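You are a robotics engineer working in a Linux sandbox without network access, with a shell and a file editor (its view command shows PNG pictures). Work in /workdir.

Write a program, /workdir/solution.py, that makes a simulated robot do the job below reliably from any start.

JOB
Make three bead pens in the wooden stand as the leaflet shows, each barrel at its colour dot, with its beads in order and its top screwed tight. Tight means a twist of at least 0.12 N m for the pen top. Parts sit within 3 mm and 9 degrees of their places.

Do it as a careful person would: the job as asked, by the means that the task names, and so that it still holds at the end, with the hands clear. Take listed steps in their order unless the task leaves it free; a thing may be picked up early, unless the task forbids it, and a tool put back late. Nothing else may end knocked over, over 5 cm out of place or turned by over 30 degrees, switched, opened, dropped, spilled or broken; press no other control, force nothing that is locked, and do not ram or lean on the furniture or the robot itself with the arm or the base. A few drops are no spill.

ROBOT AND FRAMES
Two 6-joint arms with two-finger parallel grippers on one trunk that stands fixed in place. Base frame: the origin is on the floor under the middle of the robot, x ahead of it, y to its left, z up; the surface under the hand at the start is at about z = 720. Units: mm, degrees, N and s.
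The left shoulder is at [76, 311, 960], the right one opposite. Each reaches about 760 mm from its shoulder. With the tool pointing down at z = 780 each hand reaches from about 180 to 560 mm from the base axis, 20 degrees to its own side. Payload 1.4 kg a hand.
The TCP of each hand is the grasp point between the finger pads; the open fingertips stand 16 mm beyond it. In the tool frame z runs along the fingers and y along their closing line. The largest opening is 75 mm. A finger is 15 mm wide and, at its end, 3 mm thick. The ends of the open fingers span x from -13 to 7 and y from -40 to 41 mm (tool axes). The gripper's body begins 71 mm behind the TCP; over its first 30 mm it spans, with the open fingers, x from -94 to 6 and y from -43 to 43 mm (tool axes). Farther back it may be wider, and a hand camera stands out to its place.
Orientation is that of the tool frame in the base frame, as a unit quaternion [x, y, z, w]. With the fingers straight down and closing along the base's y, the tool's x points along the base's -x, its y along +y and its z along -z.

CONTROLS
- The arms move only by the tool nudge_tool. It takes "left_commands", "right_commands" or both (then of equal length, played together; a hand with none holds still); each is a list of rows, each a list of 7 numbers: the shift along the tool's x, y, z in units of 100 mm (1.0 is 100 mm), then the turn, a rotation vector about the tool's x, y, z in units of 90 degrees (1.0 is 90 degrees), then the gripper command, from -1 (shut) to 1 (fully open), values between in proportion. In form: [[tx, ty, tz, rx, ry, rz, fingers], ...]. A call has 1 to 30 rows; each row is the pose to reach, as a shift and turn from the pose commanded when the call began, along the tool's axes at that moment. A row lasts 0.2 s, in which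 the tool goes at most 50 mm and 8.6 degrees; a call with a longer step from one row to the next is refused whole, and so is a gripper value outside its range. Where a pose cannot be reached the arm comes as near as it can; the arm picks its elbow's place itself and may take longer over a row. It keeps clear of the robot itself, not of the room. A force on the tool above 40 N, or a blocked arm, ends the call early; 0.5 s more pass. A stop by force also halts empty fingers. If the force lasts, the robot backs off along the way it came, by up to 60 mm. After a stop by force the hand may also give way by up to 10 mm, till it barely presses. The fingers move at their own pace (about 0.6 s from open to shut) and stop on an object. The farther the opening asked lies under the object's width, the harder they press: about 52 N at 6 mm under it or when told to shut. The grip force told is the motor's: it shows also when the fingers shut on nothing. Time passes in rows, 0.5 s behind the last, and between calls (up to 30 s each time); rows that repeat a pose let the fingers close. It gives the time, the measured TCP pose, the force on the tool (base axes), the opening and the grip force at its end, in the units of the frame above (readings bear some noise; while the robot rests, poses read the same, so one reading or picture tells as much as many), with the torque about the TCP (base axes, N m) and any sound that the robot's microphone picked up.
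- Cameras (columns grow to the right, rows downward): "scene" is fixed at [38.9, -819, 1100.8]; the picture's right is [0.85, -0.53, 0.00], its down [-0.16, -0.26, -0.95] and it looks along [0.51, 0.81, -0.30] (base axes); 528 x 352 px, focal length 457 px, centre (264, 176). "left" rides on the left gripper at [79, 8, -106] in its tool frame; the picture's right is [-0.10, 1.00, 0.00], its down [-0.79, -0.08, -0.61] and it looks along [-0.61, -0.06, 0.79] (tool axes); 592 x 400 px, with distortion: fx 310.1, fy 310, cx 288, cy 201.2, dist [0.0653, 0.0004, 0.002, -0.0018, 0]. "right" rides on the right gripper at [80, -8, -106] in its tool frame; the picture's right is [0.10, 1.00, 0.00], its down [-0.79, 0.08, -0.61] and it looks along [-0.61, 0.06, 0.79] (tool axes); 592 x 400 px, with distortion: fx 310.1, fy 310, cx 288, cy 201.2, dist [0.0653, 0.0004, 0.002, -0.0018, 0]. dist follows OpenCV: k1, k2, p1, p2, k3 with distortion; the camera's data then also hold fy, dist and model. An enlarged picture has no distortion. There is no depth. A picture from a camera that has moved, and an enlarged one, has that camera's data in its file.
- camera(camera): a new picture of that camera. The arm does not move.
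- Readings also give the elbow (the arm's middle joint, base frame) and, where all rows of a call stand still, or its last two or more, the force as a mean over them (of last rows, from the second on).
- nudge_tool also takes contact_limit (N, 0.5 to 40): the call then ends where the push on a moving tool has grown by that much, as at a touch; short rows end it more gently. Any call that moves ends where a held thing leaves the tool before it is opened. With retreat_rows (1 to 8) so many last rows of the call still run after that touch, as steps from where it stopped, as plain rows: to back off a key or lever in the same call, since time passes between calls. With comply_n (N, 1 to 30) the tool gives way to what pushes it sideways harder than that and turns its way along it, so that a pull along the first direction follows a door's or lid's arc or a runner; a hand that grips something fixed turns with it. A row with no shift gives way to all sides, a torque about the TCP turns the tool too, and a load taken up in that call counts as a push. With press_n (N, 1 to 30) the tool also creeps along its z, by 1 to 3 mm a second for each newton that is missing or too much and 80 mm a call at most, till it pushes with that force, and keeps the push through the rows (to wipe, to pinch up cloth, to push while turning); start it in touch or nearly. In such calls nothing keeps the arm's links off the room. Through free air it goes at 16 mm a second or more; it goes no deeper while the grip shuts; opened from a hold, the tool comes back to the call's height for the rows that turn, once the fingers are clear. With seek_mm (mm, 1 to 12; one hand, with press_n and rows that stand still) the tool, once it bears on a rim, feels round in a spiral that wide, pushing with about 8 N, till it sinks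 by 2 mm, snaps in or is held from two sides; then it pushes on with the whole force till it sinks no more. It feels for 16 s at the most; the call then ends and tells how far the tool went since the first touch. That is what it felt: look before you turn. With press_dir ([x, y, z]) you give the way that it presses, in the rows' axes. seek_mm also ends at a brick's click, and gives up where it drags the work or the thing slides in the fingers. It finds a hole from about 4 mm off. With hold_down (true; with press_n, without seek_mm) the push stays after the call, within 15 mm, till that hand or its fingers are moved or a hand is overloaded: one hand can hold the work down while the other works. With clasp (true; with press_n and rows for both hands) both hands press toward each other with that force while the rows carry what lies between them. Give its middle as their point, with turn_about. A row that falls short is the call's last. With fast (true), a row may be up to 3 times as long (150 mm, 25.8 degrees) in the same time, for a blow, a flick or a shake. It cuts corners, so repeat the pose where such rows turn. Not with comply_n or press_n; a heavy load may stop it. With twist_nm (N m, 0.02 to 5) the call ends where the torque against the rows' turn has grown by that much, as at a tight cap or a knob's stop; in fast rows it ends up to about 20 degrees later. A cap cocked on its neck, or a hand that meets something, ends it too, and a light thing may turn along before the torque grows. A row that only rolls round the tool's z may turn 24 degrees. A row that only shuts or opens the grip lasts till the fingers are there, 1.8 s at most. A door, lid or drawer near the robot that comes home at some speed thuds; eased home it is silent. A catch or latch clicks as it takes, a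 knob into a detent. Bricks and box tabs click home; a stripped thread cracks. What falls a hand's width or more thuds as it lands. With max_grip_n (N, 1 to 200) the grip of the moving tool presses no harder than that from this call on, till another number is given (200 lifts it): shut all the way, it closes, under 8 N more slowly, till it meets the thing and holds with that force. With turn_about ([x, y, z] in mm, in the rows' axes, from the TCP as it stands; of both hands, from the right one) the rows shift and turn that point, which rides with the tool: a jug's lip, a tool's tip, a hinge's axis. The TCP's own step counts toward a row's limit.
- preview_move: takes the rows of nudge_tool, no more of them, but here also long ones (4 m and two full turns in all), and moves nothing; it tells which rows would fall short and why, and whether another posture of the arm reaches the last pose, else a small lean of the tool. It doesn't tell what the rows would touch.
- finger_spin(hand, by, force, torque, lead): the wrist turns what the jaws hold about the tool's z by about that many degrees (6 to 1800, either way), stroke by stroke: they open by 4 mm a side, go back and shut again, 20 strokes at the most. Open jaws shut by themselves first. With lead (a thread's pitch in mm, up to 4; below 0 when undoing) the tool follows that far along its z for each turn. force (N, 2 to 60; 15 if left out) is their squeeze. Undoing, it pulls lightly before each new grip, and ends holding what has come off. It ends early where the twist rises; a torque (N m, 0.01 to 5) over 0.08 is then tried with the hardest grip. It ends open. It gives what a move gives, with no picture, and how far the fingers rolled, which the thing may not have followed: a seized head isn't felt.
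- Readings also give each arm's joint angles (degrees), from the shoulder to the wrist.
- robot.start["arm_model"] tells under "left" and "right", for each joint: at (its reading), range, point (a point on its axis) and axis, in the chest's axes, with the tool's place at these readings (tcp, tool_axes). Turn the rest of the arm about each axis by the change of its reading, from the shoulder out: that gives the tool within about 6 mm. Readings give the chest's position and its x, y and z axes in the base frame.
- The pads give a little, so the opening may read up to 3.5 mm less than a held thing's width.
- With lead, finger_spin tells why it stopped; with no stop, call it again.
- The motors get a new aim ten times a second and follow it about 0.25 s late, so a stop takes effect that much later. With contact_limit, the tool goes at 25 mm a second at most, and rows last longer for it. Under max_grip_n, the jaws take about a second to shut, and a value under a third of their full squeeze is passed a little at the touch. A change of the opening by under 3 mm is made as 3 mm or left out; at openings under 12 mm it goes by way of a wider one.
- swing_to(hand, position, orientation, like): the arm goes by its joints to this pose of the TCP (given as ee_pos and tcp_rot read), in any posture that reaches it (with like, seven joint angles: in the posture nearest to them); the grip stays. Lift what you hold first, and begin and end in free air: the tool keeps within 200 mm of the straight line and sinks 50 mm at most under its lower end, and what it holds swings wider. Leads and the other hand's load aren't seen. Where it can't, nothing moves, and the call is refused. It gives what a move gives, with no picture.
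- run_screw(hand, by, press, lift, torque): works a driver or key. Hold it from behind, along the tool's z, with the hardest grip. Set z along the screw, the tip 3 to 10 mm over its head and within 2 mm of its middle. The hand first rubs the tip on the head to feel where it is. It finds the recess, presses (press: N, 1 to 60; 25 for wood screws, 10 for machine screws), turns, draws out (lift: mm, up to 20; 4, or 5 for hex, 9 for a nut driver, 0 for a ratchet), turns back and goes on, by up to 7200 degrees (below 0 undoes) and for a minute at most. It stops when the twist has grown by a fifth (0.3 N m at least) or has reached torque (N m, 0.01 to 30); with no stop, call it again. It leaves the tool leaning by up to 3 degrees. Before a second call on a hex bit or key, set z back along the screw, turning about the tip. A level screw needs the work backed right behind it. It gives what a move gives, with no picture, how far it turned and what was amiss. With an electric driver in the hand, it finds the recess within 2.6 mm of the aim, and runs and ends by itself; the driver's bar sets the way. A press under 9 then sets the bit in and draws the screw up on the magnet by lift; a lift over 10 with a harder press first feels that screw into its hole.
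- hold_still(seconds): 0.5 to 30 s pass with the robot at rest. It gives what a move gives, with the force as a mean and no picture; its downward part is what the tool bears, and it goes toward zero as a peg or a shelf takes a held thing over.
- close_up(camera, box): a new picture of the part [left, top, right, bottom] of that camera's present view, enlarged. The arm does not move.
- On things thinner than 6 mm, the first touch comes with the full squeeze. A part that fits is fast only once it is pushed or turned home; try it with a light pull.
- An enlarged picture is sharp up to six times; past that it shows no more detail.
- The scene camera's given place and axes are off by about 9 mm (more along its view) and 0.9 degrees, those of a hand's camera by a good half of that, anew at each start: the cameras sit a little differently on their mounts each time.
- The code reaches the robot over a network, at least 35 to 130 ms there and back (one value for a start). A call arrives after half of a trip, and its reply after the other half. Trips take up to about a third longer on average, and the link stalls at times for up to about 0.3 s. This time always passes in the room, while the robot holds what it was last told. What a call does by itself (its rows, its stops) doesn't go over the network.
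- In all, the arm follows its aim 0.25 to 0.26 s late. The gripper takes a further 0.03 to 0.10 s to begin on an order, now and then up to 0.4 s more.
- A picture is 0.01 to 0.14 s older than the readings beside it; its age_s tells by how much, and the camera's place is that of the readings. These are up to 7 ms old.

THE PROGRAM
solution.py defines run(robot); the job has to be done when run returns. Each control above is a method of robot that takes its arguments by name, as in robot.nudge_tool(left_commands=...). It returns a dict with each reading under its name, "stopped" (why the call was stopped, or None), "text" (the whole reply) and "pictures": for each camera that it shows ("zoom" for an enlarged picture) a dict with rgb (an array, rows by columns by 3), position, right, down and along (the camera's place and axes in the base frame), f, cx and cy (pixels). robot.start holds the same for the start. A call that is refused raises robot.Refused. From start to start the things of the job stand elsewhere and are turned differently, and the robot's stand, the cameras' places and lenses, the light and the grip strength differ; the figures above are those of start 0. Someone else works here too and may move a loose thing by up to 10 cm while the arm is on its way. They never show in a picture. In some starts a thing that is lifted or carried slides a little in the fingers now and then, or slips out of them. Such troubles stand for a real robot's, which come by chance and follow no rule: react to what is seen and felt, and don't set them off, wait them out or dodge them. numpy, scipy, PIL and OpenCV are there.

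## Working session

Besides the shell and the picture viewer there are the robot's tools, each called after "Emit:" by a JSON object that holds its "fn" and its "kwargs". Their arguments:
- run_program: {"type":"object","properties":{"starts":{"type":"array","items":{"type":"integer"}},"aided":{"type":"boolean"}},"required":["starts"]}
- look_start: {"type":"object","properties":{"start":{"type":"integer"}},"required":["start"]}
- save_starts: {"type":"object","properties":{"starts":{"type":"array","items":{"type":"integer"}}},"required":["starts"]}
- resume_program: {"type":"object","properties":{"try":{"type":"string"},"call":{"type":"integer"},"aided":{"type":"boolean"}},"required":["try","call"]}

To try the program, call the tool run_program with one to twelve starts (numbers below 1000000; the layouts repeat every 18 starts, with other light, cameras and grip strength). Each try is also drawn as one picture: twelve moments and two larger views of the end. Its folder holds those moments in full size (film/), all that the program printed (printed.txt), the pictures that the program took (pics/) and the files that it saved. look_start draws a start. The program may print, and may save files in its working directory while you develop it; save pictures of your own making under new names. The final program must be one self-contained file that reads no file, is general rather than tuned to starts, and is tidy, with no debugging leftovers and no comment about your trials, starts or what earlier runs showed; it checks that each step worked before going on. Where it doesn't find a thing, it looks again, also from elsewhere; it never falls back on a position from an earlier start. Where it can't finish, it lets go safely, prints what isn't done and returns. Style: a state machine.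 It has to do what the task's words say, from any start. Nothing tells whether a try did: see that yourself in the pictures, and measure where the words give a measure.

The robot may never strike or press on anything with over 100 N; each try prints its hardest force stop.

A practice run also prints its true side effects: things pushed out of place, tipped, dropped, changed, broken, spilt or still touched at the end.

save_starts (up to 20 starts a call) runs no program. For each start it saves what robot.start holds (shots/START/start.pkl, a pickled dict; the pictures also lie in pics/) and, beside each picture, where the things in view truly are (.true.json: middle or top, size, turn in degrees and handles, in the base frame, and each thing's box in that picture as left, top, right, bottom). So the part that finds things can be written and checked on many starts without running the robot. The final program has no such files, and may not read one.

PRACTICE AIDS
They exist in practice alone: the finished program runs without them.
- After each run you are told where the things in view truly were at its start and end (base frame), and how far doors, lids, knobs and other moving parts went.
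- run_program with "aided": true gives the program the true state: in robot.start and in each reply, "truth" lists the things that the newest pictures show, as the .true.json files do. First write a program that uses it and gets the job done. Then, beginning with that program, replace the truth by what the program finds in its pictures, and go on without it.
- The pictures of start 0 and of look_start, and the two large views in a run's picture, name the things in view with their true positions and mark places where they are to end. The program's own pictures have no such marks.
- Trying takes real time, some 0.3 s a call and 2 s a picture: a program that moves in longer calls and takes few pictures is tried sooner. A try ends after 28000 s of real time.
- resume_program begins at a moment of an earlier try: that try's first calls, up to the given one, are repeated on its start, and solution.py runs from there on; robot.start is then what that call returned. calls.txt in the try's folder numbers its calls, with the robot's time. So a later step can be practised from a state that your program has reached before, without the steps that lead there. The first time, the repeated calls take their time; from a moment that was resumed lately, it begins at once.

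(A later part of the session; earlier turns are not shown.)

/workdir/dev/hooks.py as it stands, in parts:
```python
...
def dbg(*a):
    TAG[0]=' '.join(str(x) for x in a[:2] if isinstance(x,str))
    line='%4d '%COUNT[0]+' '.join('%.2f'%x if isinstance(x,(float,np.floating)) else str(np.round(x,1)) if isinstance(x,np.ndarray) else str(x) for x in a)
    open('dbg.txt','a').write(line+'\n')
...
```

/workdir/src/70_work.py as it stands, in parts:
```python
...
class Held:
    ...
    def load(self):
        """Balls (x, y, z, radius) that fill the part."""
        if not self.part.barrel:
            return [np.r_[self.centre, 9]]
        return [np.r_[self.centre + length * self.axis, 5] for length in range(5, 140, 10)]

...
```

```bash
cd /workdir; sed -n '/ 923 grip/,/ 955 set/p' runs/040_start92/dbg.txt | cut -c1-150; echo; grep -B26 -A3 "does not go" runs/040_start102/dbg.txt | cut -c1-150 | grep -v "rod \|bead below"; echo;  grep -B26 -A3 "does not go" runs/040_start90/dbg.txt | cut -c1-150| grep -v "rod \|bead below"
```

```text
 923 grip 11.50 19.50
 925 STATE place teal top 1359.70
 933   held own 0.65 fingers 0.79 [ 2.  -4.6] arc 3.25 [ 0.1 -0.6] depth 0.4
 933   bead below 0.67 [-1.3 -0.2]
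 933   rod right 0.81 0.00 [-0.1 -0.1]
 933   bead below 0.33 [-2.8  0. ]
 933   rod left 0.55 0.00 []
 933   measure [-0.5 -2.  -4.9] hold [-0.4 -0.3  0.2] tip [ 1.3  1.8 -0.7] rel [-1.1 -5.2  6.2] res [-10.5]
 933 TROUBLE the rod of the teal pen is not to be seen
 933 STATE recover teal top 1373.90
 934 STATE resume teal top 1376.20
 934 STATE place teal top 1376.20
 943   held own 0.63 fingers 0.78 [ 2.2 -4.5] arc 3.08 [ 0.1 -0.5] depth 0.4
 943   bead below 0.68 [-1. -0.]
 943   rod right 0.79 0.00 [-0.2 -0.3]
 943   bead below 0.32 [-2.9 -0.1]
 943   rod left 0.56 0.00 []
 943   measure [-0.5 -2.3 -4.7] hold [-0.3 -0.4  0.2] tip [-4.6  0.   0.9] rel [ 4.8 -3.6  6.4] res [-10.6]
 943 TROUBLE the rod of the teal pen is not to be seen
 943 STATE recover teal top 1392.30
 944 STATE inspect teal top 1394.80
 951 pen moved pink [-1.8 -0.4  0. ]
 951 pen moved teal [ 1.2  1.  -0. ]
 951 pen moved purple [-1.2 -3.5 -0. ]
 955 check teal 0.77 [-3.7 -0.9] gap 0.05
 955 STATE resume teal top 1417.80
 955 STATE move teal top 1417.80
 955   spots 1 0.97
 955 set down [478.4  -9.2 726. ] -51.47 20 [-0.  0.  1.] [2.4 0.  6.7]

 202 grip 13.90 18.60
 204 STATE place pink white 305.40
 211   held own 0.73 fingers 0.70 [-3.9 -1.1] arc 2.80 [ 0.3 -0.7] depth 0.7
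 211   measure [-1.8  3.6 -1.4] hold [-0.1 -0.3  0.8] tip [-0.4  1.3 -4.4] rel [ 0.9  2.2 14.6] res [-0.]
 216   hover True was 3.3
 219   held own 0.70 fingers 0.70 [-4.1 -3.4] arc 2.81 [ 0.2 -0.5] depth 0.4
 219   measure [-2.4  3.6 -3.5] hold [-0.1 -0.3  0.5] tip [-1.5  0.6 -4.4] rel [0.5 0.6 2. ] res []
 227   hover True was 1.0
 229   held own 0.72 fingers 0.71 [-4.3 -1.9] arc 2.85 [ 0.2 -0.6] depth 0.5
 229   measure [-2.2  4.  -2.2] hold [-0.1 -0.4  0.6] tip [-1.1  0.7 -4.5] rel [0.5 0.1 6.6] res [-0.1]
 233   hover True was 0.9
 235   held own 0.73 fingers 0.72 [-4.2 -2.9] arc 2.87 [ 0.1 -0.5] depth 0.4
 235   measure [-2.4  3.8 -3.1] hold [-0.  -0.3  0.5] tip [-1.3  0.3 -5.1] rel [ 1.  -0.   3.5] res []
 238  sunk False [-4.6  1.8  3.5]
 240   held own 0.75 fingers 0.73 [-4.2 -0.3] arc 2.76 [ 0.2 -0.7] depth 0.6
 240   measure [-1.8  4.1 -0.7] hold [-0.2 -0.3  0.6] tip [ 1.3 -0.6 -5.1] rel [0.8 0.2 0.3] res []
 240 TROUBLE the white part does not go on the pink pen
 240 STATE recover pink white 347.70
 241 STATE resume pink white 350.10
 241 STATE place pink white 350.10
 249   held own 0.73 fingers 0.70 [-4.5 -1.4] arc 2.75 [ 0.2 -0.4] depth 0.4
 249   measure [-2.1  4.1 -1.5] hold [-0.1 -0.3  0.4] tip [-1.8  1.  -4.1] rel [-0.2  2.3 12.8] res [-0.1]
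 256   hover True was 3.7
 259   held own 0.70 fingers 0.72 [-5.2 -2.1] arc 2.80 [ 0.3 -0.3] depth 0.4
 259   measure [-2.4  4.6 -2.2] hold [-0.1 -0.4  0.5] tip [-2.   0.8 -4.3] rel [1.  0.3 4.7] res [-0.3]
 260   hover True was 0.9
 262   held own 0.74 fingers 0.70 [-4.7 -2.4] arc 2.91 [ 0.1 -0.4] depth 0.4
 262   measure [-2.4  4.2 -2.6] hold [-0.1 -0.3  0.4] tip [-1.6  0.8 -4.5] rel [ 0.5 -0.4  4.6] res [-0.1]
 265  sunk False [-2.7  1.7  3.9]
 267   held own 0.67 fingers 0.72 [-4.2 -1.1] arc 2.78 [ 0.1 -0.2] depth 0.2
 267   measure [-1.8  3.8 -1.1] hold [ 0.  -0.3  0.2] tip [ 1.  -1.4 -4.5] rel [ 0.   0.2 -0.4] res []
 267 TROUBLE the white part does not go on the pink pen
 267 STATE recover pink white 382.20
 268 STATE inspect pink white 384.60
 275 pen moved pink [ 2.2  5.1 -0. ]

 463 grip 13.90 19.40
 465 STATE place purple yellow 643.60
 472   held own 0.70 fingers 0.88 [-2.6 -1.6] arc 2.31 [-1.5  0. ] depth -1.5
 472   measure [-1.   2.5 -1.8] hold [ 1.1 -0.2 -1.1] tip [ 2.6  3.6 -4.3] rel [-3.6  0.2 16.1] res [0.1]
 476   hover True was 5.3
 479   held own 0.69 fingers 0.82 [-3.2 -0.9] arc 2.48 [-1.5 -0. ] depth -1.4
 479   measure [-1.   3.1 -1.1] hold [ 1.1 -0.1 -1.1] tip [ 1.6  2.8 -2.8] rel [2.  0.  3.6] res [-0.]
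 483   hover True was 1.7
 485   held own 0.69 fingers 0.83 [-2.7 -1. ] arc 2.43 [-1.6  0.1] depth -1.6
 485   measure [-0.9  2.6 -1.1] hold [ 1.1 -0.1 -1.2] tip [ 1.7  2.4 -3.1] rel [ 1.2 -0.9  4.8] res [-0.2]
 486   hover True was 1.0
 488   held own 0.70 fingers 0.82 [-2.5 -0.9] arc 2.20 [-1.6 -0.1] depth -1.5
 488   measure [-0.9  2.5 -1.1] hold [ 1.1 -0.1 -1.1] tip [ 1.7  2.3 -2.9] rel [ 0.4 -0.2  4. ] res [-0.3]
 491  sunk False [-3.2  2.5  2.7]
 493   held own 0.69 fingers 0.81 [-2.   1.5] arc 2.05 [-1.6 -0.1] depth -1.6
 493   measure [-0.2  2.1  1.2] hold [ 1.  -0.  -1.2] tip [ 6.  -0.7 -3.6] rel [ 0.8 -0.5  1.6] res []
 493 TROUBLE the yellow part does not go on the purple pen
 493 STATE recover purple yellow 674.70
 494 STATE resume purple yellow 677.30
 494 STATE place purple yellow 677.30
 502   held own 0.70 fingers 0.86 [-4.8 -2.5] arc 2.69 [-1.2 -0.1] depth -1.2
 502   measure [-1.1  4.8 -2.6] hold [ 1.  -0.2 -0.8] tip [-0.3  1.  -4.1] rel [ 2.9  2.4 14.2] res [0.2]
 517   hover False was 3.9
 520   held own 0.70 fingers 0.82 [-3.9 -1. ] arc 2.51 [-1.   0.4] depth -1.1
 520   measure [-0.6  3.9 -0.7] hold [ 0.8 -0.1 -0.8] tip [ 0.5  0.6 -3.3] rel [ 0.9 -0.9  7.5] res [0.]
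 523  sunk False [-2.8  2.5  3. ]
 525   held own 0.71 fingers 0.79 [-3.8  0.9] arc 2.17 [-1.   0.3] depth -1.1
 525   measure [-0.1  3.9  1.1] hold [ 0.8 -0.2 -0.9] tip [ 5.4 -2.9 -3.4] rel [ 0.8 -1.   1. ] res []
 525 TROUBLE the yellow part does not go on the purple pen
 525 STATE recover purple yellow 717.60
 526 STATE inspect purple yellow 720.20
 533 pen moved pink [ 1.2  3.4 -0. ]
```

```bash
cd /workdir; python3 - <<'E'
import pickle,numpy as np,re
for r in ('93','97','107'):
    L=pickle.load(open('runs/040_start%s/log.pkl'%r,'rb')); last={}
    st={int(l[:4]):l[5:30].strip() for l in open('runs/040_start%s/dbg.txt'%r) if 'STATE' in l}
    print('==',r)
    for c in L['calls']:
        for t in c.get('truth') or []:
            if 'stand' in t['name'] or ('barrel' in t['name'] and t['centre'][2]==802):
                k=(t['name'],round(t['centre'][1]/35) if 'barrel' in t['name'] else 0); v=(t['centre'][:2],t.get('tilt'))
                k=(t['name'],int((t['centre'][1]-{'93':-50,'97':0,'107':50}[r]+105)//70))
                if last.get(k)!=v and (k[1]==1): last[k]=v; print(c['n'],k,v,t['yaw'],st[max([n for n in st if n<c['n']],default=min(st))],c['stack'][5:30])
print([t for c in L['calls'][100:200] for t in c.get('truth') or [] if 'barrel' in t['name']][-1])
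print([t for c in L['calls'][:200] for t in c.get('truth') or [] if 'stand' in t['name']][-1])
E
```

```text
== 93
178 ('pen barrel', 1) ([365.0, -49.0], 2) -16.0 STATE place teal barrel 2 grip<leave_barrel<seat<pl
478 ('pen barrel', 1) ([364.0, -49.0], 1) 22.0 STATE place teal gold 721 dip<sink<thread<place
481 ('pen barrel', 1) ([366.0, -50.0], 2) 22.0 STATE place teal gold 721 grip<thread<place<run
613 ('pen barrel', 1) ([365.0, -49.0], 2) 22.0 STATE place teal white 91 dip<sink<thread<place
932 ('pen barrel', 1) ([366.0, -49.0], 2) 22.0 STATE place teal top 1370 grip<thread<place<run
1131 ('pen barrel', 1) ([367.0, -49.0], 2) 22.0 STATE screw pink None 158 trim<settle<stroke<tighte
1133 ('pen barrel', 1) ([366.0, -49.0], 2) 22.0 STATE screw pink None 158 follow<pivot<stroke<tight
1134 ('pen barrel', 1) ([367.0, -49.0], 2) 22.0 STATE screw pink None 158 look<STATE<stroke<tighten
1525 ('pen barrel', 1) ([367.0, -48.0], 2) 27.0 STATE screw teal None 194 follow<pivot<stroke<tight
1584 ('pen barrel', 1) ([368.0, -48.0], 2) 26.0 STATE leave teal None 231 grip<leave_pen<leave<run
== 97
158 ('pen barrel', 1) ([414.0, 0.0], 0) -33.0 STATE place teal barrel 2 grip<leave_barrel<seat<pl
159 ('pen barrel', 1) ([414.0, -1.0], 0) -33.0 STATE place teal barrel 2 grip<leave_barrel<seat<pl
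169 ('pen barrel', 1) ([414.0, 0.0], 0) -33.0 STATE fetch_barrel purple follow<go<shift<take_barr
183 ('pen barrel', 1) ([414.0, -1.0], 0) -33.0 STATE place purple barrel dip<sink<seat<place
267 ('pen barrel', 1) ([413.0, 0.0], 1) -33.0 STATE place teal blue 380 dip<sink<thread<place
270 ('pen barrel', 1) ([414.0, -1.0], 0) -33.0 STATE place teal blue 380 grip<thread<place<run
404 ('pen barrel', 1) ([414.0, 0.0], 0) -33.0 STATE place teal gold 565 dip<sink<thread<place
405 ('pen barrel', 1) ([413.0, 0.0], 1) -33.0 STATE place teal gold 565 dip<sink<thread<place
408 ('pen barrel', 1) ([415.0, -1.0], 0) -33.0 STATE place teal gold 565 grip<thread<place<run
420 ('pen barrel', 1) ([414.0, -1.0], 0) -33.0 STATE fetch purple yellow dip<touch_down<straddle<t
515 ('pen barrel', 1) ([415.0, -1.0], 0) -33.0 STATE fetch teal white 72 look<straddle<take<fetch
537 ('pen barrel', 1) ([414.0, 0.0], 0) -33.0 STATE place teal white 74 dip<sink<thread<place
538 ('pen barrel', 1) ([414.0, 0.0], 1) -33.0 STATE place teal white 74 dip<sink<thread<place
541 ('pen barrel', 1) ([414.0, 0.0], 0) -33.0 STATE place teal white 74 grip<thread<place<run
552 ('pen barrel', 1) ([414.0, -1.0], 0) -33.0 STATE fetch purple green dip<touch_down<straddle<t
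553 ('pen barrel', 1) ([415.0, -1.0], 0) -33.0 STATE fetch purple green look<straddle<take<fetch
655 ('pen barrel', 1) ([414.0, 0.0], 1) -33.0 STATE place teal teal 911 dip<sink<thread<place
656 ('pen barrel', 1) ([413.0, 0.0], 1) -33.0 STATE place teal teal 911 dip<sink<thread<place
771 ('pen barrel', 1) ([414.0, 0.0], 1) -33.0 STATE place teal top 1074 dip<sink<thread<place
772 ('pen barrel', 1) ([414.0, 0.0], 0) -33.0 STATE place teal top 1074 dip<sink<thread<place
776 ('pen barrel', 1) ([416.0, -1.0], 1) -34.0 STATE place teal top 1074 grip<thread<place<run
881 ('pen barrel', 1) ([416.0, -1.0], 2) -34.0 STATE screw pink None 115 follow<pivot<stroke<tight
1010 ('pen barrel', 1) ([417.0, -1.0], 2) -33.0 STATE screw teal None 144 grip<hold_barrel<screw<ru
1045 ('pen barrel', 1) ([417.0, 0.0], 2) -34.0 STATE screw teal None 144 follow<pivot<stroke<tight
1284 ('pen barrel', 1) ([418.0, 0.0], 2) -38.0 STATE screw purple None 1 follow<pivot<stroke<tight
1300 ('pen barrel', 1) ([418.0, 0.0], 3) -38.0 STATE screw purple None 1 follow<pivot<stroke<tight
== 107
163 ('pen barrel', 1) ([466.0, 48.0], 3) -78.0 STATE place teal barrel 2 grip<leave_barrel<seat<pl
302 ('pen barrel', 1) ([466.0, 48.0], 2) -78.0 STATE place teal blue 460 dip<sink<thread<place
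303 ('pen barrel', 1) ([465.0, 48.0], 2) -78.0 STATE place teal blue 460 dip<sink<thread<place
306 ('pen barrel', 1) ([466.0, 48.0], 2) -78.0 STATE place teal blue 460 grip<thread<place<run
438 ('pen barrel', 1) ([466.0, 48.0], 3) -78.0 STATE place teal gold 647 trim<settle<hover<line_up
455 ('pen barrel', 1) ([466.0, 48.0], 2) -78.0 STATE place teal gold 647 dip<sink<thread<place
458 ('pen barrel', 1) ([466.0, 48.0], 3) -78.0 STATE place teal gold 647 grip<thread<place<run
587 ('pen barrel', 1) ([466.0, 48.0], 2) -78.0 STATE place teal white 87 dip<sink<thread<place
589 ('pen barrel', 1) ([465.0, 48.0], 2) -78.0 STATE place teal white 87 dip<sink<thread<place
592 ('pen barrel', 1) ([466.0, 48.0], 2) -78.0 STATE place teal white 87 grip<thread<place<run
716 ('pen barrel', 1) ([465.0, 48.0], 2) -78.0 STATE place teal teal 106 dip<sink<thread<place
720 ('pen barrel', 1) ([466.0, 48.0], 2) -78.0 STATE place teal teal 106 grip<thread<place<run
800 ('pen barrel', 1) ([466.0, 48.0], 3) -78.0 STATE place pink top 1178 dip<sink<thread<place
861 ('pen barrel', 1) ([466.0, 47.0], 3) -78.0 STATE fetch teal top 1216 trim<settle<hover<straddl
974 ('pen barrel', 1) ([466.0, 48.0], 2) -78.0 STATE place teal top 1449 dip<sink<thread<place
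986 ('pen barrel', 1) ([466.0, 48.0], 3) -78.0 STATE fetch purple top 14 trim<settle<hover<straddl
1047 ('pen barrel', 1) ([467.0, 48.0], 3) -78.0 STATE screw pink None 156 grip<hold_barrel<screw<ru
1120 ('pen barrel', 1) ([468.0, 48.0], 3) -79.0 STATE screw pink None 156 follow<pivot<stroke<tight
1166 ('pen barrel', 1) ([468.0, 49.0], 3) -79.0 STATE screw pink None 156 follow<pivot<stroke<tight
1247 ('pen barrel', 1) ([468.0, 50.0], 3) -79.0 STATE screw teal None 188 follow<travel<find_top<ti
1249 ('pen barrel', 1) ([469.0, 50.0], 3) -79.0 STATE screw teal None 188 follow<pivot<find_top<tig
1327 ('pen barrel', 1) ([469.0, 51.0], 3) -79.0 STATE screw teal None 188 follow<pivot<stroke<tight
1333 ('pen barrel', 1) ([469.0, 50.0], 3) -79.0 STATE screw teal None 188 follow<pivot<stroke<tight
1337 ('pen barrel', 1) ([469.0, 51.0], 3) -79.0 STATE screw teal None 188 follow<pivot<stroke<tight
1353 ('pen barrel', 1) ([469.0, 50.0], 3) -79.0 STATE screw teal None 188 follow<pivot<stroke<tight
1357 ('pen barrel', 1) ([469.0, 51.0], 3) -79.0 STATE screw teal None 188 follow<pivot<stroke<tight
1365 ('pen barrel', 1) ([469.0, 50.0], 3) -79.0 STATE screw teal None 188 follow<pivot<stroke<tight
1371 ('pen barrel', 1) ([469.0, 51.0], 3) -79.0 STATE screw teal None 188 follow<pivot<stroke<tight
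1377 ('pen barrel', 1) ([469.0, 50.0], 3) -80.0 STATE screw teal None 188 follow<pivot<stroke<tight
1389 ('pen barrel', 1) ([470.0, 51.0], 3) -80.0 STATE screw teal None 188 follow<pivot<stroke<tight
1390 ('pen barrel', 1) ([470.0, 50.0], 3) -80.0 STATE screw teal None 188 look<STATE<stroke<tighten
1393 ('pen barrel', 1) ([469.0, 50.0], 3) -80.0 STATE screw teal None 188 follow<pivot<stroke<tight
1394 ('pen barrel', 1) ([470.0, 50.0], 3) -80.0 STATE screw teal None 188 ed<play<trim<settle<strok
1417 ('pen barrel', 1) ([470.0, 51.0], 3) -80.0 STATE screw teal None 188 follow<pivot<stroke<tight
1418 ('pen barrel', 1) ([470.0, 50.0], 3) -80.0 STATE screw teal None 188 look<STATE<stroke<tighten
1429 ('pen barrel', 1) ([470.0, 51.0], 3) -80.0 STATE screw teal None 188 follow<pivot<stroke<tight
1430 ('pen barrel', 1) ([470.0, 50.0], 3) -80.0 STATE screw teal None 188 look<STATE<stroke<tighten
1462 ('pen barrel', 1) ([469.0, 50.0], 2) -86.0 STATE leave teal None 220 grip<leave_pen<leave<run
1511 ('pen barrel', 1) ([469.0, 50.0], 3) -86.0 STATE screw purple None 2 follow<pivot<stroke<tight
1531 ('pen barrel', 1) ([469.0, 49.0], 3) -86.0 STATE screw purple None 2 follow<pivot<stroke<tight
{'name': 'pen barrel', 'centre': [464.0, -21.0, 802.0], 'size': [10.0, 10.0, 140.0], 'yaw': -64.0, 'tilt': 0, 'foot_top_z': [732.0, 872.0]}Traceback (most recent call last):
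  File "<stdin>", line 13, in <module>
IndexError: list index out of range
```

```bash
cd /workdir; ls; wc -l src/*.py; cat b.sh; cat src/00_head.py src/05_things.py src/10_arm.py
```

```text
__pycache__
b.sh
dev
mont.py
pics
runs
shots
solution.py
src
start0
    75 src/00_head.py
   123 src/05_things.py
   418 src/10_arm.py
   188 src/20_view.py
   315 src/30_find.py
    81 src/40_calibrate.py
   240 src/50_room.py
   219 src/55_grips.py
   307 src/60_survey.py
   472 src/70_work.py
   200 src/80_job.py
  2638 total
#!/bin/bash
cd /workdir; cat src/[0-8]*.py "$@" > solution.py; python3 -m py_compile solution.py
"""Makes three bead pens in the wooden stand, in the order of the leaflet.

Units are mm and degrees, in the robot's base frame.
"""
import itertools
import re
from collections import Counter
from dataclasses import dataclass, field
from functools import cached_property

import cv2
import numpy as np
from scipy.spatial import cKDTree
from scipy.spatial.transform import Rotation

UP = np.array([0.0, 0.0, 1.0])


class Trouble(Exception):
    """A step did not work; the state machine decides what follows."""


def unit(v):
    return v / np.linalg.norm(v, axis=-1, keepdims=True)


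def wrap(angle, period=360.0):
    return (angle + period / 2) % period - period / 2


def heading(v):
    return np.degrees(np.arctan2(v[..., 1], v[..., 0]))


def level(angle):
    """The level unit vector with this heading."""
    a = np.radians(angle)
    return np.stack([np.cos(a), np.sin(a), np.zeros_like(a)], axis=-1)


def turn(axis, angle):
    """Rotation matrices about one unit axis, for one angle or many."""
    x, y, z = axis
    cross = np.array([[0, -z, y], [z, 0, -x], [-y, x, 0]])
    a = np.radians(np.asarray(angle, float))[..., None, None]
    return np.eye(3) + np.sin(a) * cross + (1 - np.cos(a)) * (cross @ cross)


def spin(rotvec):
    return Rotation.from_rotvec(rotvec, degrees=True).as_matrix()


def rotvec(matrix):
    return Rotation.from_matrix(matrix).as_rotvec(degrees=True)


def frame(axis):
    """The least turn that takes the upright to this axis."""
    hinge = np.cross(UP, axis) + [1e-9, 0, 0]
    return turn(unit(hinge), np.degrees(np.arccos(np.clip(axis[2], -1, 1))))


def circle(radius, z=0.0, count=24, start=0.0):
    return radius * level(start + np.arange(count) * 360 / count) + z * UP


def attitude(yaw, tilt):
    """Tool axes with level jaws and the fingers leaning from straight down toward the heading yaw."""
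    return turn(UP, yaw) @ turn((0, -1, 0), tilt) @ np.diag([-1.0, 1.0, -1.0])


def yaw_and_tilt(axes):
    yaw = heading(axes[:, 1]) - 90
    return wrap(yaw), np.degrees(np.arctan2(axes[:, 2] @ level(yaw), -axes[2, 2]))


# ---------------------------------------------------------------- the things of the job

TABLE_Z = 720.0
MAT_Z = 726.0
BENCH = np.array([[140.0, -640.0], [760.0, 640.0]])


@dataclass(frozen=True)
class Shape:
    """A part with its axis along z: the profile lists (radius, height above its middle)."""
    width: float
    height: float
    profile: tuple
    sides: int = 24

    def hull(self, facing=0.0):
        return np.vstack([circle(r, z, self.sides, facing + 180 / self.sides) for r, z in self.profile])

    @property
    def mouth(self):
        """How far from the middle the bore begins."""
        return self.height / 2 - 0.7


def mirrored(*profile):
    return tuple((r, side * z) for r, z in profile for side in (1, -1))


ROUND = Shape(16.0, 14.0, mirrored((8, 0), (7.7, 2.1), (6.9, 4.0), (5.6, 5.7), (3.9, 7)))
FACETED = Shape(16.0, 14.0, mirrored((9.1, 2.5), (5.2, 7)), 6)
FLAT = Shape(18.0, 8.0, mirrored((8.9, 2.0), (8.0, 2.9), (4.5, 4.1)))
CAP = Shape(12.0, 14.0, ((6.0, -7), (6.0, 4.5), (5.5, 5.8), (3.8, 6.6)), 12)
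BORE = 1.9

# Shape and colour of each kind of loose part, and the colour of the light; colours are relative to the mat.
KINDS = {
    "white": (ROUND, (0.98, 1.02, 1.12)),
    "red": (ROUND, (0.80, 0.15, 0.17)),
    "blue": (ROUND, (0.20, 0.39, 0.89)),
    "yellow": (ROUND, (0.98, 0.89, 0.22)),
    "green": (ROUND, (0.29, 0.66, 0.35)),
    "pink": (FACETED, (0.99, 0.62, 0.86)),
    "teal": (FACETED, (0.16, 0.60, 0.65)),
    "purple": (FACETED, (0.52, 0.29, 0.84)),
    "gold": (FLAT, (0.99, 0.90, 0.46)),
    "black": (FLAT, (0.21, 0.21, 0.24)),
    "top": (CAP, (0.85, 0.83, 0.86)),
}
LIGHT = np.float32([0.94, 0.98, 1.08])

# What goes on each barrel, from the bottom up.
LEAFLET = {
    "pink": ("white", "pink", "gold", "red", "top"),
    "teal": ("blue", "gold", "white", "teal", "top"),
    "purple": ("purple", "yellow", "green", "black", "top"),
}

STAND_TOP_Z = 766.0
RACK_TOP_Z = 750.0
SOCKET_FLOOR_Z = 732.0
SOCKET_RADIUS = 5.25
SOCKET_PITCH = 70.0
DOT_FROM_SOCKET = np.array([-27.0, 0.0, -15.0])
BARREL_RADIUS = 5.0
BARREL_LENGTH = 84.0
ROD_RADIUS = 1.5
ROD_LENGTH = 56.0
COLLAR = 4.0
NIB = 14.0

# Corners of what is fixed round the stand: x and y from its middle, z from the floor.
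MAT = np.array([[-160, -419, TABLE_Z - 50], [116, 419, MAT_Z]])
TABLE = np.array([[-208, -900, TABLE_Z - 50], [400, 900, TABLE_Z]])
FIXTURES = np.array([
    [[-28, -106, MAT_Z], [28, 106, STAND_TOP_Z]],
    [[-35, -112, MAT_Z], [35, 112, MAT_Z + 10]],
    [[64, -347, MAT_Z], [96, -193, RACK_TOP_Z]],
    [[-90, 480, TABLE_Z], [170, 720, TABLE_Z + 110]],
    [[215, -900, TABLE_Z], [600, 900, TABLE_Z + 380]],
])
RACK = np.array([80.0, -270.0, MAT_Z])
PINS = np.array([(x, y, MAT_Z) for x in (-110, -50, 10) for y in (190, 245, 300)])

# The slab that the arms stand on, and how far from it the robot wants its readings to stay.
PLATE = np.array([[-194, -424, 809], [155, 424, 855]])
PLATE_MARGIN = 11.0
BEFORE_PLATE = 205.0

# A finger in the tool's frame: the rear corner of its tip, and (z, x of its front edge, thickness) up to its root.
FINGERTIP = np.array([6.0, 1.4, 16.0])
HEEL = FINGERTIP * [1, 0, 1]
TIP_WIDTH = 11.0
FINGER = ((16, -5, 3), (12, -9, 4), (7, -14, 5.5), (0, -21, 7), (-7, -28, 9.5), (-14, -35, 13), (-21, -42, 16.5),
          (-29, -51, 20), (-36, -61, 23), (-44, -78, 27), (-51, -92, 29), (-62, -92, 29))

# The corners of a finger's last stretch, with y from its pad: first those of its tip.
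FINGER_END = np.array([(6, 0, 16), (-6.5, 0, 16), (6, 3.5, 16), (-4.5, 3.5, 16),
                       (6, 0, -8), (-27.7, 0, -8), (6.5, 5.5, -8), (-27.5, 5.5, -8)])

# How far a held part may be from where it is thought to be, along its own camera's line of sight.
DEPTH_DOUBT = 2.5

# How far under its neck a barrel is carried.
BARREL_GRIP = 15.0

# Where between the pads a barrel is held still, and at which tilt and height.
HOLD_POINT = np.array([1.0, 0.0, 12.0])
HOLD_TILT = 71.0
HOLD_Z = 786.0

# How far below a top's middle the fingers reach when they turn it, and how wide they open to go back.
TURN_RISE = 5.0
TURN_OPENING = 21.0

# The twist that makes a top tight (N m), and by how much the last strokes together have to exceed it.
TIGHT = 0.12
EXCESS = 0.13

# How far a top sinks in a turn, how far it is turned at most, and how long a stroke is once the grip may slip.
THREAD_PITCH = 0.5
MOST_TURN = 2400.0
SHORT_STROKE = 45.0

# ---------------------------------------------------------------- arms

JOINTS = [0, 1, 3, 4, 5, 6]
BACKLASH = np.array([0.15, 0.04, 0.03, 0.03, 0.07, 0.05])
FRICTION_LAG = np.array([0.40, 1.20, 0.70, 0.85, 0.70, 0.70])
PULSE_LIMIT = np.array([0.0, 0.55, 0.45, 0.55, 0.55, 0.55])
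FULL_OPENING = 75.0
STRETCHED = 68.0
UNDER_SHOULDER = 200.0


class Chain:
    """Kinematics of one arm; every method takes one set of joint angles or many."""

    def __init__(self, model, chest, chest_axes):
        self.zero = np.array(model["at"])[JOINTS]
        self.limits = np.array(model["range"])[JOINTS]
        self.points = chest + np.array(model["point"])[JOINTS] @ chest_axes
        self.axes = unit(np.array(model["axis"])[JOINTS] @ chest_axes)
        self.tcp = chest + np.array(model["tcp"]) @ chest_axes
        self.tool = Rotation.from_matrix((np.array(model["tool_axes"]) @ chest_axes).T).as_matrix()
        self.base = self.points[0] * [1, 1, 0]

    def links(self, q):
        rot, shift = np.broadcast_to(np.eye(3), q.shape[:-1] + (3, 3)), 0.0
        axes, points = [], []
        for j in range(6):
            axes.append(rot @ self.axes[j])
            points.append(rot @ self.points[j] + shift)
            rot = rot @ turn(self.axes[j], q[..., j] - self.zero[j])
            shift = points[j] - rot @ self.points[j]
        return rot @ self.tcp + shift, rot @ self.tool, np.stack(axes, -2), np.stack(points, -2)

    def pose(self, q):
        return self.links(q)[:2]

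    def jacobian(self, q, point=np.zeros(3)):
        """Shift (mm) of a point of the tool and turn (degrees) of the tool per degree of each joint."""
        p, rot, axes, points = self.links(q)
        arms = (p + rot @ point)[..., None, :] - points
        return np.concatenate([np.radians(np.cross(axes, arms)), axes], -1).swapaxes(-1, -2)

    def load(self, q):
        """Rough torque of gravity on each joint, N m."""
        p, rot, axes, points = self.links(q)
        masses = [(1, 1.2, points[..., 1:3, :].mean(-2)), (2, 1.0, points[..., 2:4, :].mean(-2)),
                  (3, 0.45, points[..., 4, :]), (5, 1.0, p + rot @ [-35.0, 0.0, -110.0])]
        return sum((np.arange(6) <= last) * (axes * np.cross(at[..., None, :] - points, -UP)).sum(-1) * kg
                   for last, kg, at in masses) * 9.81e-3

    def solve(self, p, rot):
        """Elbow-up joint angles for tool poses, and by how much they miss."""
        p, rot = np.asarray(p, float), np.asarray(rot, float)
        shape = np.broadcast_shapes(p.shape[:-1], rot.shape[:-2])
        q = np.broadcast_to([0.0, 25.0, 95.0, 30.0, 90.0, 0.0], shape + (6,)).copy()
        q[..., 0] = self.axes[0, 2] * heading(p - 120 * rot[..., 2] - self.base)
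        weight = np.array([1, 1, 1, 4, 4, 4.0])
        for _ in range(40):
            at, axes = self.pose(q)
            twist = rotvec((rot @ axes.swapaxes(-1, -2)).reshape(-1, 3, 3)).reshape(shape + (3,))
            miss = np.concatenate([p - at, twist], -1) * weight
            if np.abs(miss).max() < 0.01:
                break
            jac = self.jacobian(q) * weight[:, None]
            normal = jac.swapaxes(-1, -2) @ jac + 0.02 * np.eye(6)
            step = np.linalg.solve(normal, jac.swapaxes(-1, -2) @ miss[..., None])[..., 0]
            step *= 25 / np.maximum(np.abs(step).max(-1, keepdims=True), 25)
            q = np.clip(q + step, self.limits[:, 0], self.limits[:, 1])
        return q, np.linalg.norm(miss, axis=-1)


class Arm:
    """One arm with its gripper, driven joint by joint so that friction and sag can be made up for.

    q are the joint readings, aim the commanded joint angles, and errors the
    calibrated differences between the readings and the true arm. A wary arm
    asks before each move how far the robot would let it go.
    """

    # Joint offsets, joint flex, tool shift, camera shift, camera turn.
    USUAL_ERRORS = np.r_[np.zeros(6), 0, 0.04, 0.04, 0.3, 0.3, 0, np.zeros(9)]
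    ERROR_SPREAD = np.r_[[0.7, 0.8, 1.0, 2.0, 2.0, 2.5], [1e-3, 0.05, 0.05, 0.4, 0.6, 1e-3],
                         [0.8] * 3, [6.0] * 3, [0.8] * 3]

    def __init__(self, robot, side):
        self.robot, self.side = robot, side
        self.sign = 1 if side == "left" else -1
        start = robot.start
        self.chain = Chain(start["arm_model"][side], np.array(start["chest position"]),
                           np.array(start["chest axes"]))
        picture, tool = start["pictures"][side], Rotation.from_quat(start[side + "_tcp_rot"]).as_matrix()
        self.lens = {key: picture[key] for key in ("f", "cx", "cy")}
        self.frame_size = np.array(picture["rgb"].shape[1::-1])
        self.mount_at = tool.T @ (picture["position"] - np.array(start[side + "_ee_pos"]))
        self.mount_axes = tool.T @ camera_axes(picture)
        self.white = np.array([205.0, 197.0, 185.0])
        self.errors = self.USUAL_ERRORS.copy()
        self.lag = np.array([-FRICTION_LAG, FRICTION_LAG])
        self.kick = np.zeros((2, 6))
        self.slack = np.zeros(6)
        self.q = self.chain.zero.copy()
        self.aim = self.q.copy()
        self.in_step = self.creeping = self.wary = False
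        self.read(start)
        self.opening = self.width

    # ---- readings

    def read(self, reply):
        self.reply = reply
        self.width = reply[self.side + "_grip_width"]
        self.squeeze = reply[self.side + "_grip_force"]
        self.force = np.array(reply[self.side + "_force"])
        self.torque = np.array(reply[self.side + "_ft_torque"])
        angles = np.array(reply[self.side + "_joint angles"])[JOINTS]
        axes = Rotation.from_quat(reply[self.side + "_tcp_rot"]).as_matrix()
        self.note(self.fit_joints(angles, np.array(reply[self.side + "_ee_pos"]), axes))

    def fit_joints(self, angles, p, axes, leeway=0.04):
        """The joint angles that agree best with their own readings and with that of the tool's pose."""
        at, rot = self.chain.pose(angles)
        design = np.vstack([self.chain.jacobian(angles) / 0.06, np.eye(6) / leeway])
        miss = np.r_[p - at, rotvec(axes @ rot.T), np.zeros(6)] / 0.06
        return angles + np.linalg.lstsq(design, miss, rcond=None)[0]

    def note(self, q):
        self.slack = np.clip(self.slack + q - self.q, -BACKLASH, BACKLASH)
        self.q = q

    def bend(self, q, errors=None):
        errors = self.errors if errors is None else errors
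        return errors[:6] + errors[6:12] * self.chain.load(q)

    def true_pose(self, q, errors=None):
        errors = self.errors if errors is None else errors
        p, rot = self.chain.pose(q + self.bend(q, errors))
        return p + rot @ errors[12:15], rot

    def camera_pose(self, q, errors=None):
        errors = self.errors if errors is None else errors
        p, rot = self.true_pose(q, errors)
        return p + rot @ (self.mount_at + errors[15:18]), rot @ self.mount_axes @ spin(errors[18:21])

    def pose(self):
        return self.true_pose(self.q - self.slack)

    @property
    def yaw(self):
        return yaw_and_tilt(self.pose()[1])[0]

    def locate(self, point):
        p, rot = self.pose()
        return p + rot @ point

    def joints_for(self, p, rot):
        q, miss = self.chain.solve(p - rot @ self.errors[12:15], rot)
        return q - self.bend(q), miss

    # ---- commands

    def rows(self, aims):
        p0, rot0 = self.chain.pose(self.aim)
        p, rot = self.chain.pose(np.asarray(aims))
        jaws = np.full(len(p), np.clip(2 * self.opening / FULL_OPENING - 1, -1, 1))
        return np.c_[(p - p0) @ rot0 / 100, rotvec(rot0.T @ rot) / 90, jaws].tolist()

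    def resync(self):
        """Makes the commanded pose known; where the robot refuses that, it is a guess until the next time."""
        self.aim = self.q + self.lag.mean(0)
        p, rot = self.chain.pose(self.aim)
        try:
            self.read(self.robot.swing_to(hand=self.side, position=p.tolist(),
                                          orientation=Rotation.from_matrix(rot).as_quat().tolist(),
                                          like=np.insert(self.aim, 2, 0).tolist()))
            self.in_step = True
        except self.robot.Refused:
            self.in_step = False

    def allowed(self, aims):
        """How many of these aims the robot would reach before it holds the arm back."""
        text = self.robot.preview_move(**{self.side + "_commands": self.rows(aims)})["text"]
        short = re.search(r"fall short: row (\d+)", text)
        return int(short[1]) - 1 if short else len(aims)

    def play(self, aims, **options):
        """Runs the joint aims as rows; tells whether all of them were reached."""
        aims = np.clip(aims, self.chain.limits[:, 0] + 0.2, self.chain.limits[:, 1] - 0.2)
        rows, last = [], self.aim
        for aim in aims:
            (p0, p1), (rot0, rot1) = self.chain.pose(np.array([last, aim]))
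            count = int(max(np.linalg.norm(p1 - p0) / 45, np.linalg.norm(rotvec(rot0.T @ rot1)) / 7.8)) + 1
            rows += [last + (aim - last) * k / count for k in range(1, count + 1)]
            last = aim
        for first in range(0, len(rows), 30):
            batch = rows[first:first + 30]
            count = self.allowed(batch) if self.wary else len(batch)
            whole = count == len(batch)
            if not whole:
                batch = batch[:min(count, 28)] + [([self.aim] + batch)[count]] * 2
            reply = self.robot.nudge_tool(**{self.side + "_commands": self.rows(batch)}, **options)
            self.aim = batch[-1]
            self.read(reply)
            if reply["stopped"] or "out of reach" in reply["text"]:
                self.resync()
                return False
            if not whole:
                return False
        return True

    def rest(self):
        """Lets the arm come to rest after a longer move, and reads where it has got to."""
        if self.creeping:
            self.read(self.robot.hold_still(seconds=0.5))
            self.creeping = False

    def follow(self, path, opening=None, **options):
        """Follows a joint path, leading each joint by its friction lag; the fingers go to opening first."""
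        aims, at, way = [], self.q.copy(), np.zeros(6)
        if opening is not None:
            self.opening, aims = opening, [self.aim] * 2
        for q in path:
            moves = np.abs(q - at) > 0.2
            way = np.where(moves, np.sign(q - at), way)
            at = np.where(moves, q, at)
            aims.append(q + self.lead(way))
        before, self.creeping = self.q, True
        if not self.play(aims + [aims[-1]] * 2, **options):
            return False
        for j in np.flatnonzero(way):
            if len(path) < 3 or abs(path[-1][j] - path[-3][j]) > 0.3:
                if abs(self.q[j] - before[j]) > 0.3:
                    self.learn(j, way[j], self.aim[j] - self.q[j], 0.4)
                    self.slack[j] = way[j] * BACKLASH[j]
        return True

    def lead(self, way):
        return self.lag.mean(0) + way * (self.lag[1] - self.lag[0]) / 2

    def learn(self, j, way, lag, rate):
        change = rate * np.clip(lag - self.lag[int(way > 0), j], -0.8, 0.8)
        self.lag[int(way > 0), j] += change
        self.lag[int(way < 0), j] += change / 2
        middle, half = self.lag[:, j].mean(), np.ptp(self.lag[:, j]) / 2
        self.lag[:, j] = middle + np.array([-1, 1]) * np.clip(half, 0.5 * FRICTION_LAG[j], 1.7 * FRICTION_LAG[j])

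    def resting_aim(self):
        """The nearest aim at which no joint is about to slip."""
        middle, half = self.lag.mean(0), (self.lag[1] - self.lag[0]) / 2
        return self.q + middle + np.clip(self.aim - self.q - middle, -0.3 * half, 0.3 * half)

    def trim(self, step):
        """Turns joints by small steps: a short pulse makes a stuck joint slip only a little."""
        way, before = np.sign(step), self.q
        side = (way > 0).astype(int), np.arange(6)
        rest, edge = self.resting_aim(), self.q + self.lead(way)
        large = np.abs(step) > PULSE_LIMIT
        small = (way != 0) & ~large
        pulse = rest + (edge + way * self.kick[side] + step - rest) / 0.62
        held = np.where(large, edge + step - 0.08 * way * FRICTION_LAG, rest)
        after = np.where(large, edge + step - 0.4 * way * FRICTION_LAG, rest + step / 2)
        aims = [held] * (3 * large.any()) + [np.where(small, pulse, held), after, after]
        if not self.play(aims):
            return False
        moved = (self.q - before) * way
        for j in np.flatnonzero(large):
            self.learn(j, way[j], held[j] - self.q[j], 0.5)
        short = np.where(moved < 0.04, 0.18, np.clip(0.6 * (np.abs(step) - moved), -0.25, 0.1))
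        self.kick[side] = np.clip(self.kick[side] + small * short, -0.6, 0.8)
        for j in np.flatnonzero((way == 0) & (np.abs(self.q - before) > 0.12)):
            self.lag[:, j] -= np.clip(self.q[j] - before[j], -0.25, 0.25)
        return True

    def settle(self, goal, axes, point=np.zeros(3), way=UP, across=0.6, along=1.0, tries=14):
        """Brings a point of the tool to goal, within one tolerance along way and one across it."""
        scale = np.eye(6) / 2.5
        scale[:3, :3] = np.outer(way, way) / along + (np.eye(3) - np.outer(way, way)) / across
        effort = np.array([5.0, 2.5, 2.5, 0.8, 0.6, 1.0])
        least = np.array([0.25, 0.08, 0.12, 0.04, 0.04, 0.4])
        for _ in range(tries):
            p, rot = self.pose()
            miss = scale @ np.r_[goal - p - rot @ point, rotvec(axes @ rot.T)]
            rise = miss[:3] @ way
            if max(np.linalg.norm(miss[:3] - rise * way), abs(rise), np.abs(miss[3:]).max() / 1.3) < 1:
                return True
            jac = scale @ self.chain.jacobian(self.q, point)
            free = np.ones(6, bool)
            while True:
                step = np.linalg.solve((jac * free).T @ (jac * free) + np.diag(0.1 * effort ** 2),
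                                       (jac * free).T @ miss)
                worth = np.where(free, np.abs(step) / least, np.inf)
                if worth.min() > 1 or free.sum() == 1:
                    break
                free[worth.argmin()] = False
            if not self.trim(step + np.sign(step) * BACKLASH - free * self.slack):
                return False
        return False

    def descent(self, point, q):
        """The joint steps that lower a point of the tool by 1 mm.

        The shoulder alone does it, so that no other joint slips, unless the point is almost under it.
        """
        jac, step = self.chain.jacobian(q, point), np.zeros(6)
        if abs(np.degrees(jac[2, 1])) > UNDER_SHOULDER:
            step[1] = -1 / jac[2, 1]
        else:
            step[1:4] = np.linalg.lstsq(jac[:, 1:4], -np.eye(6)[2], rcond=None)[0]
        return step

    def arc(self, point, q=None):
        """How a point of the tool moves in a dip by 1 mm."""
        q = self.q if q is None else q
        return self.chain.jacobian(q, point)[:3] @ self.descent(point, q)

    def dip(self, depth, point, pace=2.5, again=False):
        """Lowers a point of the tool; tells how far it went."""
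        step, height = depth * self.descent(point, self.q), self.locate(point)[2]
        edge = np.where(step != 0, self.q + self.lead(np.sign(step)), self.resting_aim())
        if self.q[2] < STRETCHED:
            edge[2] = self.q[2] - 0.25 * np.sign(depth)
        edge = self.aim if again else edge
        shares = np.linspace(0, 1, int(abs(depth) / pace) + 2)[1:]
        self.play([edge + share * step for share in np.r_[shares, 1.0]])
        return height - self.locate(point)[2]

    def hover(self, goal, rot, point, height, across, along=2.5):
        """Brings a point of the tool to where a dip by height will take it to goal."""
        arc = self.arc(point, self.joints_for(goal - rot @ point, rot)[0])
        gate = goal - height * arc
        if np.linalg.norm(self.locate(point) - gate) > 8:
            self.go((gate - rot @ point, *yaw_and_tilt(rot)), pace=6)
        return self.settle(gate, rot, point, unit(arc), across, along)

    def sink(self, depth, point, patience=3):
        """Dips by depth even if the shoulder starts late; tells whether nothing stopped it."""
        gone = self.dip(depth, point, pace=2.0)
        while gone < depth - 0.8 and patience:
            step = self.dip(3.0, point, again=True)
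            gone, patience = gone + step, patience - (step < 1.2)
        return patience > 0

    def touch_down(self, point, z):
        """Sinks a point of the tool to a height, and on from there until something stops it."""
        self.dip(max(self.locate(point)[2] - z, 0.5), point, pace=2.0)
        stalls = 0
        while stalls < (1 if self.force[2] > 3.5 else 3) and self.locate(point)[2] > z - 12:
            stalls = stalls + 1 if self.dip(3.0, point, again=True) < 1.2 else 0

    def route(self, stops, pace=25.0):
        """Joint path through (position, yaw, tilt) stops, curving round the arm's base, and its misses."""
        def polar(p, yaw, tilt):
            out = p - self.chain.base
            return np.array([np.hypot(*out[:2]), heading(out), p[2], wrap(yaw - heading(out)), tilt])

        p, rot = self.pose()
        last, knots = polar(p, *yaw_and_tilt(rot)), []
        for stop in stops:
            knot = polar(*stop)
            change = knot - last
            length = np.linalg.norm([change[0], np.radians(change[1]) * knot[0], change[2]])
            count = int(max(length / pace, np.hypot(change[1] + change[3], change[4]) / 5.5)) + 1
            knots += [last + change * k / count for k in range(1, count + 1)]
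            last = knot
        radius, azimuth, z, yaw, tilt = np.array(knots).T
        points = self.chain.base + radius[:, None] * level(azimuth) + z[:, None] * UP
        return self.joints_for(points, attitude(azimuth + yaw, tilt))

    def go(self, *stops, pace=25.0, **options):
        return self.follow(self.route(stops, pace)[0], **options)

    def shift(self, step, pace=10.0):
        p, rot = self.pose()
        return self.go((p + step, *yaw_and_tilt(rot)), pace=pace)

    def rise(self, height, pace=10.0):
        """Lifts the hand, and draws it forward where the plate is in its way."""
        return self.shift([np.clip(BEFORE_PLATE - self.pose()[0][0], 0, height), 0, height], pace)

    def pivot(self, centre, point, yaw, tilt, **options):
        """Turns the tool about the upright through centre, where a point of it stays; gives how far it may turn."""
        start = self.yaw
        sweep = wrap(yaw - start)
        rot = attitude(start + np.linspace(0, sweep, int(abs(sweep) / 7) + 2)[1:], tilt)
        whole = self.follow(self.joints_for(centre - rot @ point, rot)[0], **options)
        return yaw if whole else self.yaw - 3 * np.sign(sweep)

    def grip(self, opening, **options):
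        self.opening = opening
        return self.play([self.resting_aim()] * 3, **options)

    def twist(self, centre):
        """The torque on the tool about the upright through centre, N m."""
        return self.torque[2] + np.cross(self.pose()[0] - centre, self.force)[2] / 1000

    # ---- pictures

    def look(self, zoom=1.0, at=None, centre=None):
        """A picture without distortion, enlarged round a point of the room or a pixel of the full view."""
        self.rest()
        half = self.frame_size / zoom / 2
        if at is not None:
            p, axes = self.camera_pose(self.q - self.slack)
            local = (at - p) @ axes
            centre = [self.lens["cx"], self.lens["cy"]] + self.lens["f"] * local[:2] / max(local[2], 1.0)
        centre = np.clip(half if centre is None else centre, half, self.frame_size - half)
        box = np.rint(np.r_[centre - half, centre + half]).astype(int).tolist()
        picture = self.robot.close_up(camera=self.side, box=box)["pictures"]["zoom"]
        rot = camera_axes(picture) @ self.mount_axes.T
        crept = self.fit_joints(self.q, picture["position"] - rot @ self.mount_at, rot, 0.5)
        if np.abs(crept - self.q).max() > 0.1:
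            self.note(crept)
        return View(self, self.q - self.slack, picture)


def camera_axes(picture):
    return Rotation.from_matrix(np.c_[picture["right"], picture["down"], picture["along"]]).as_matrix()
```

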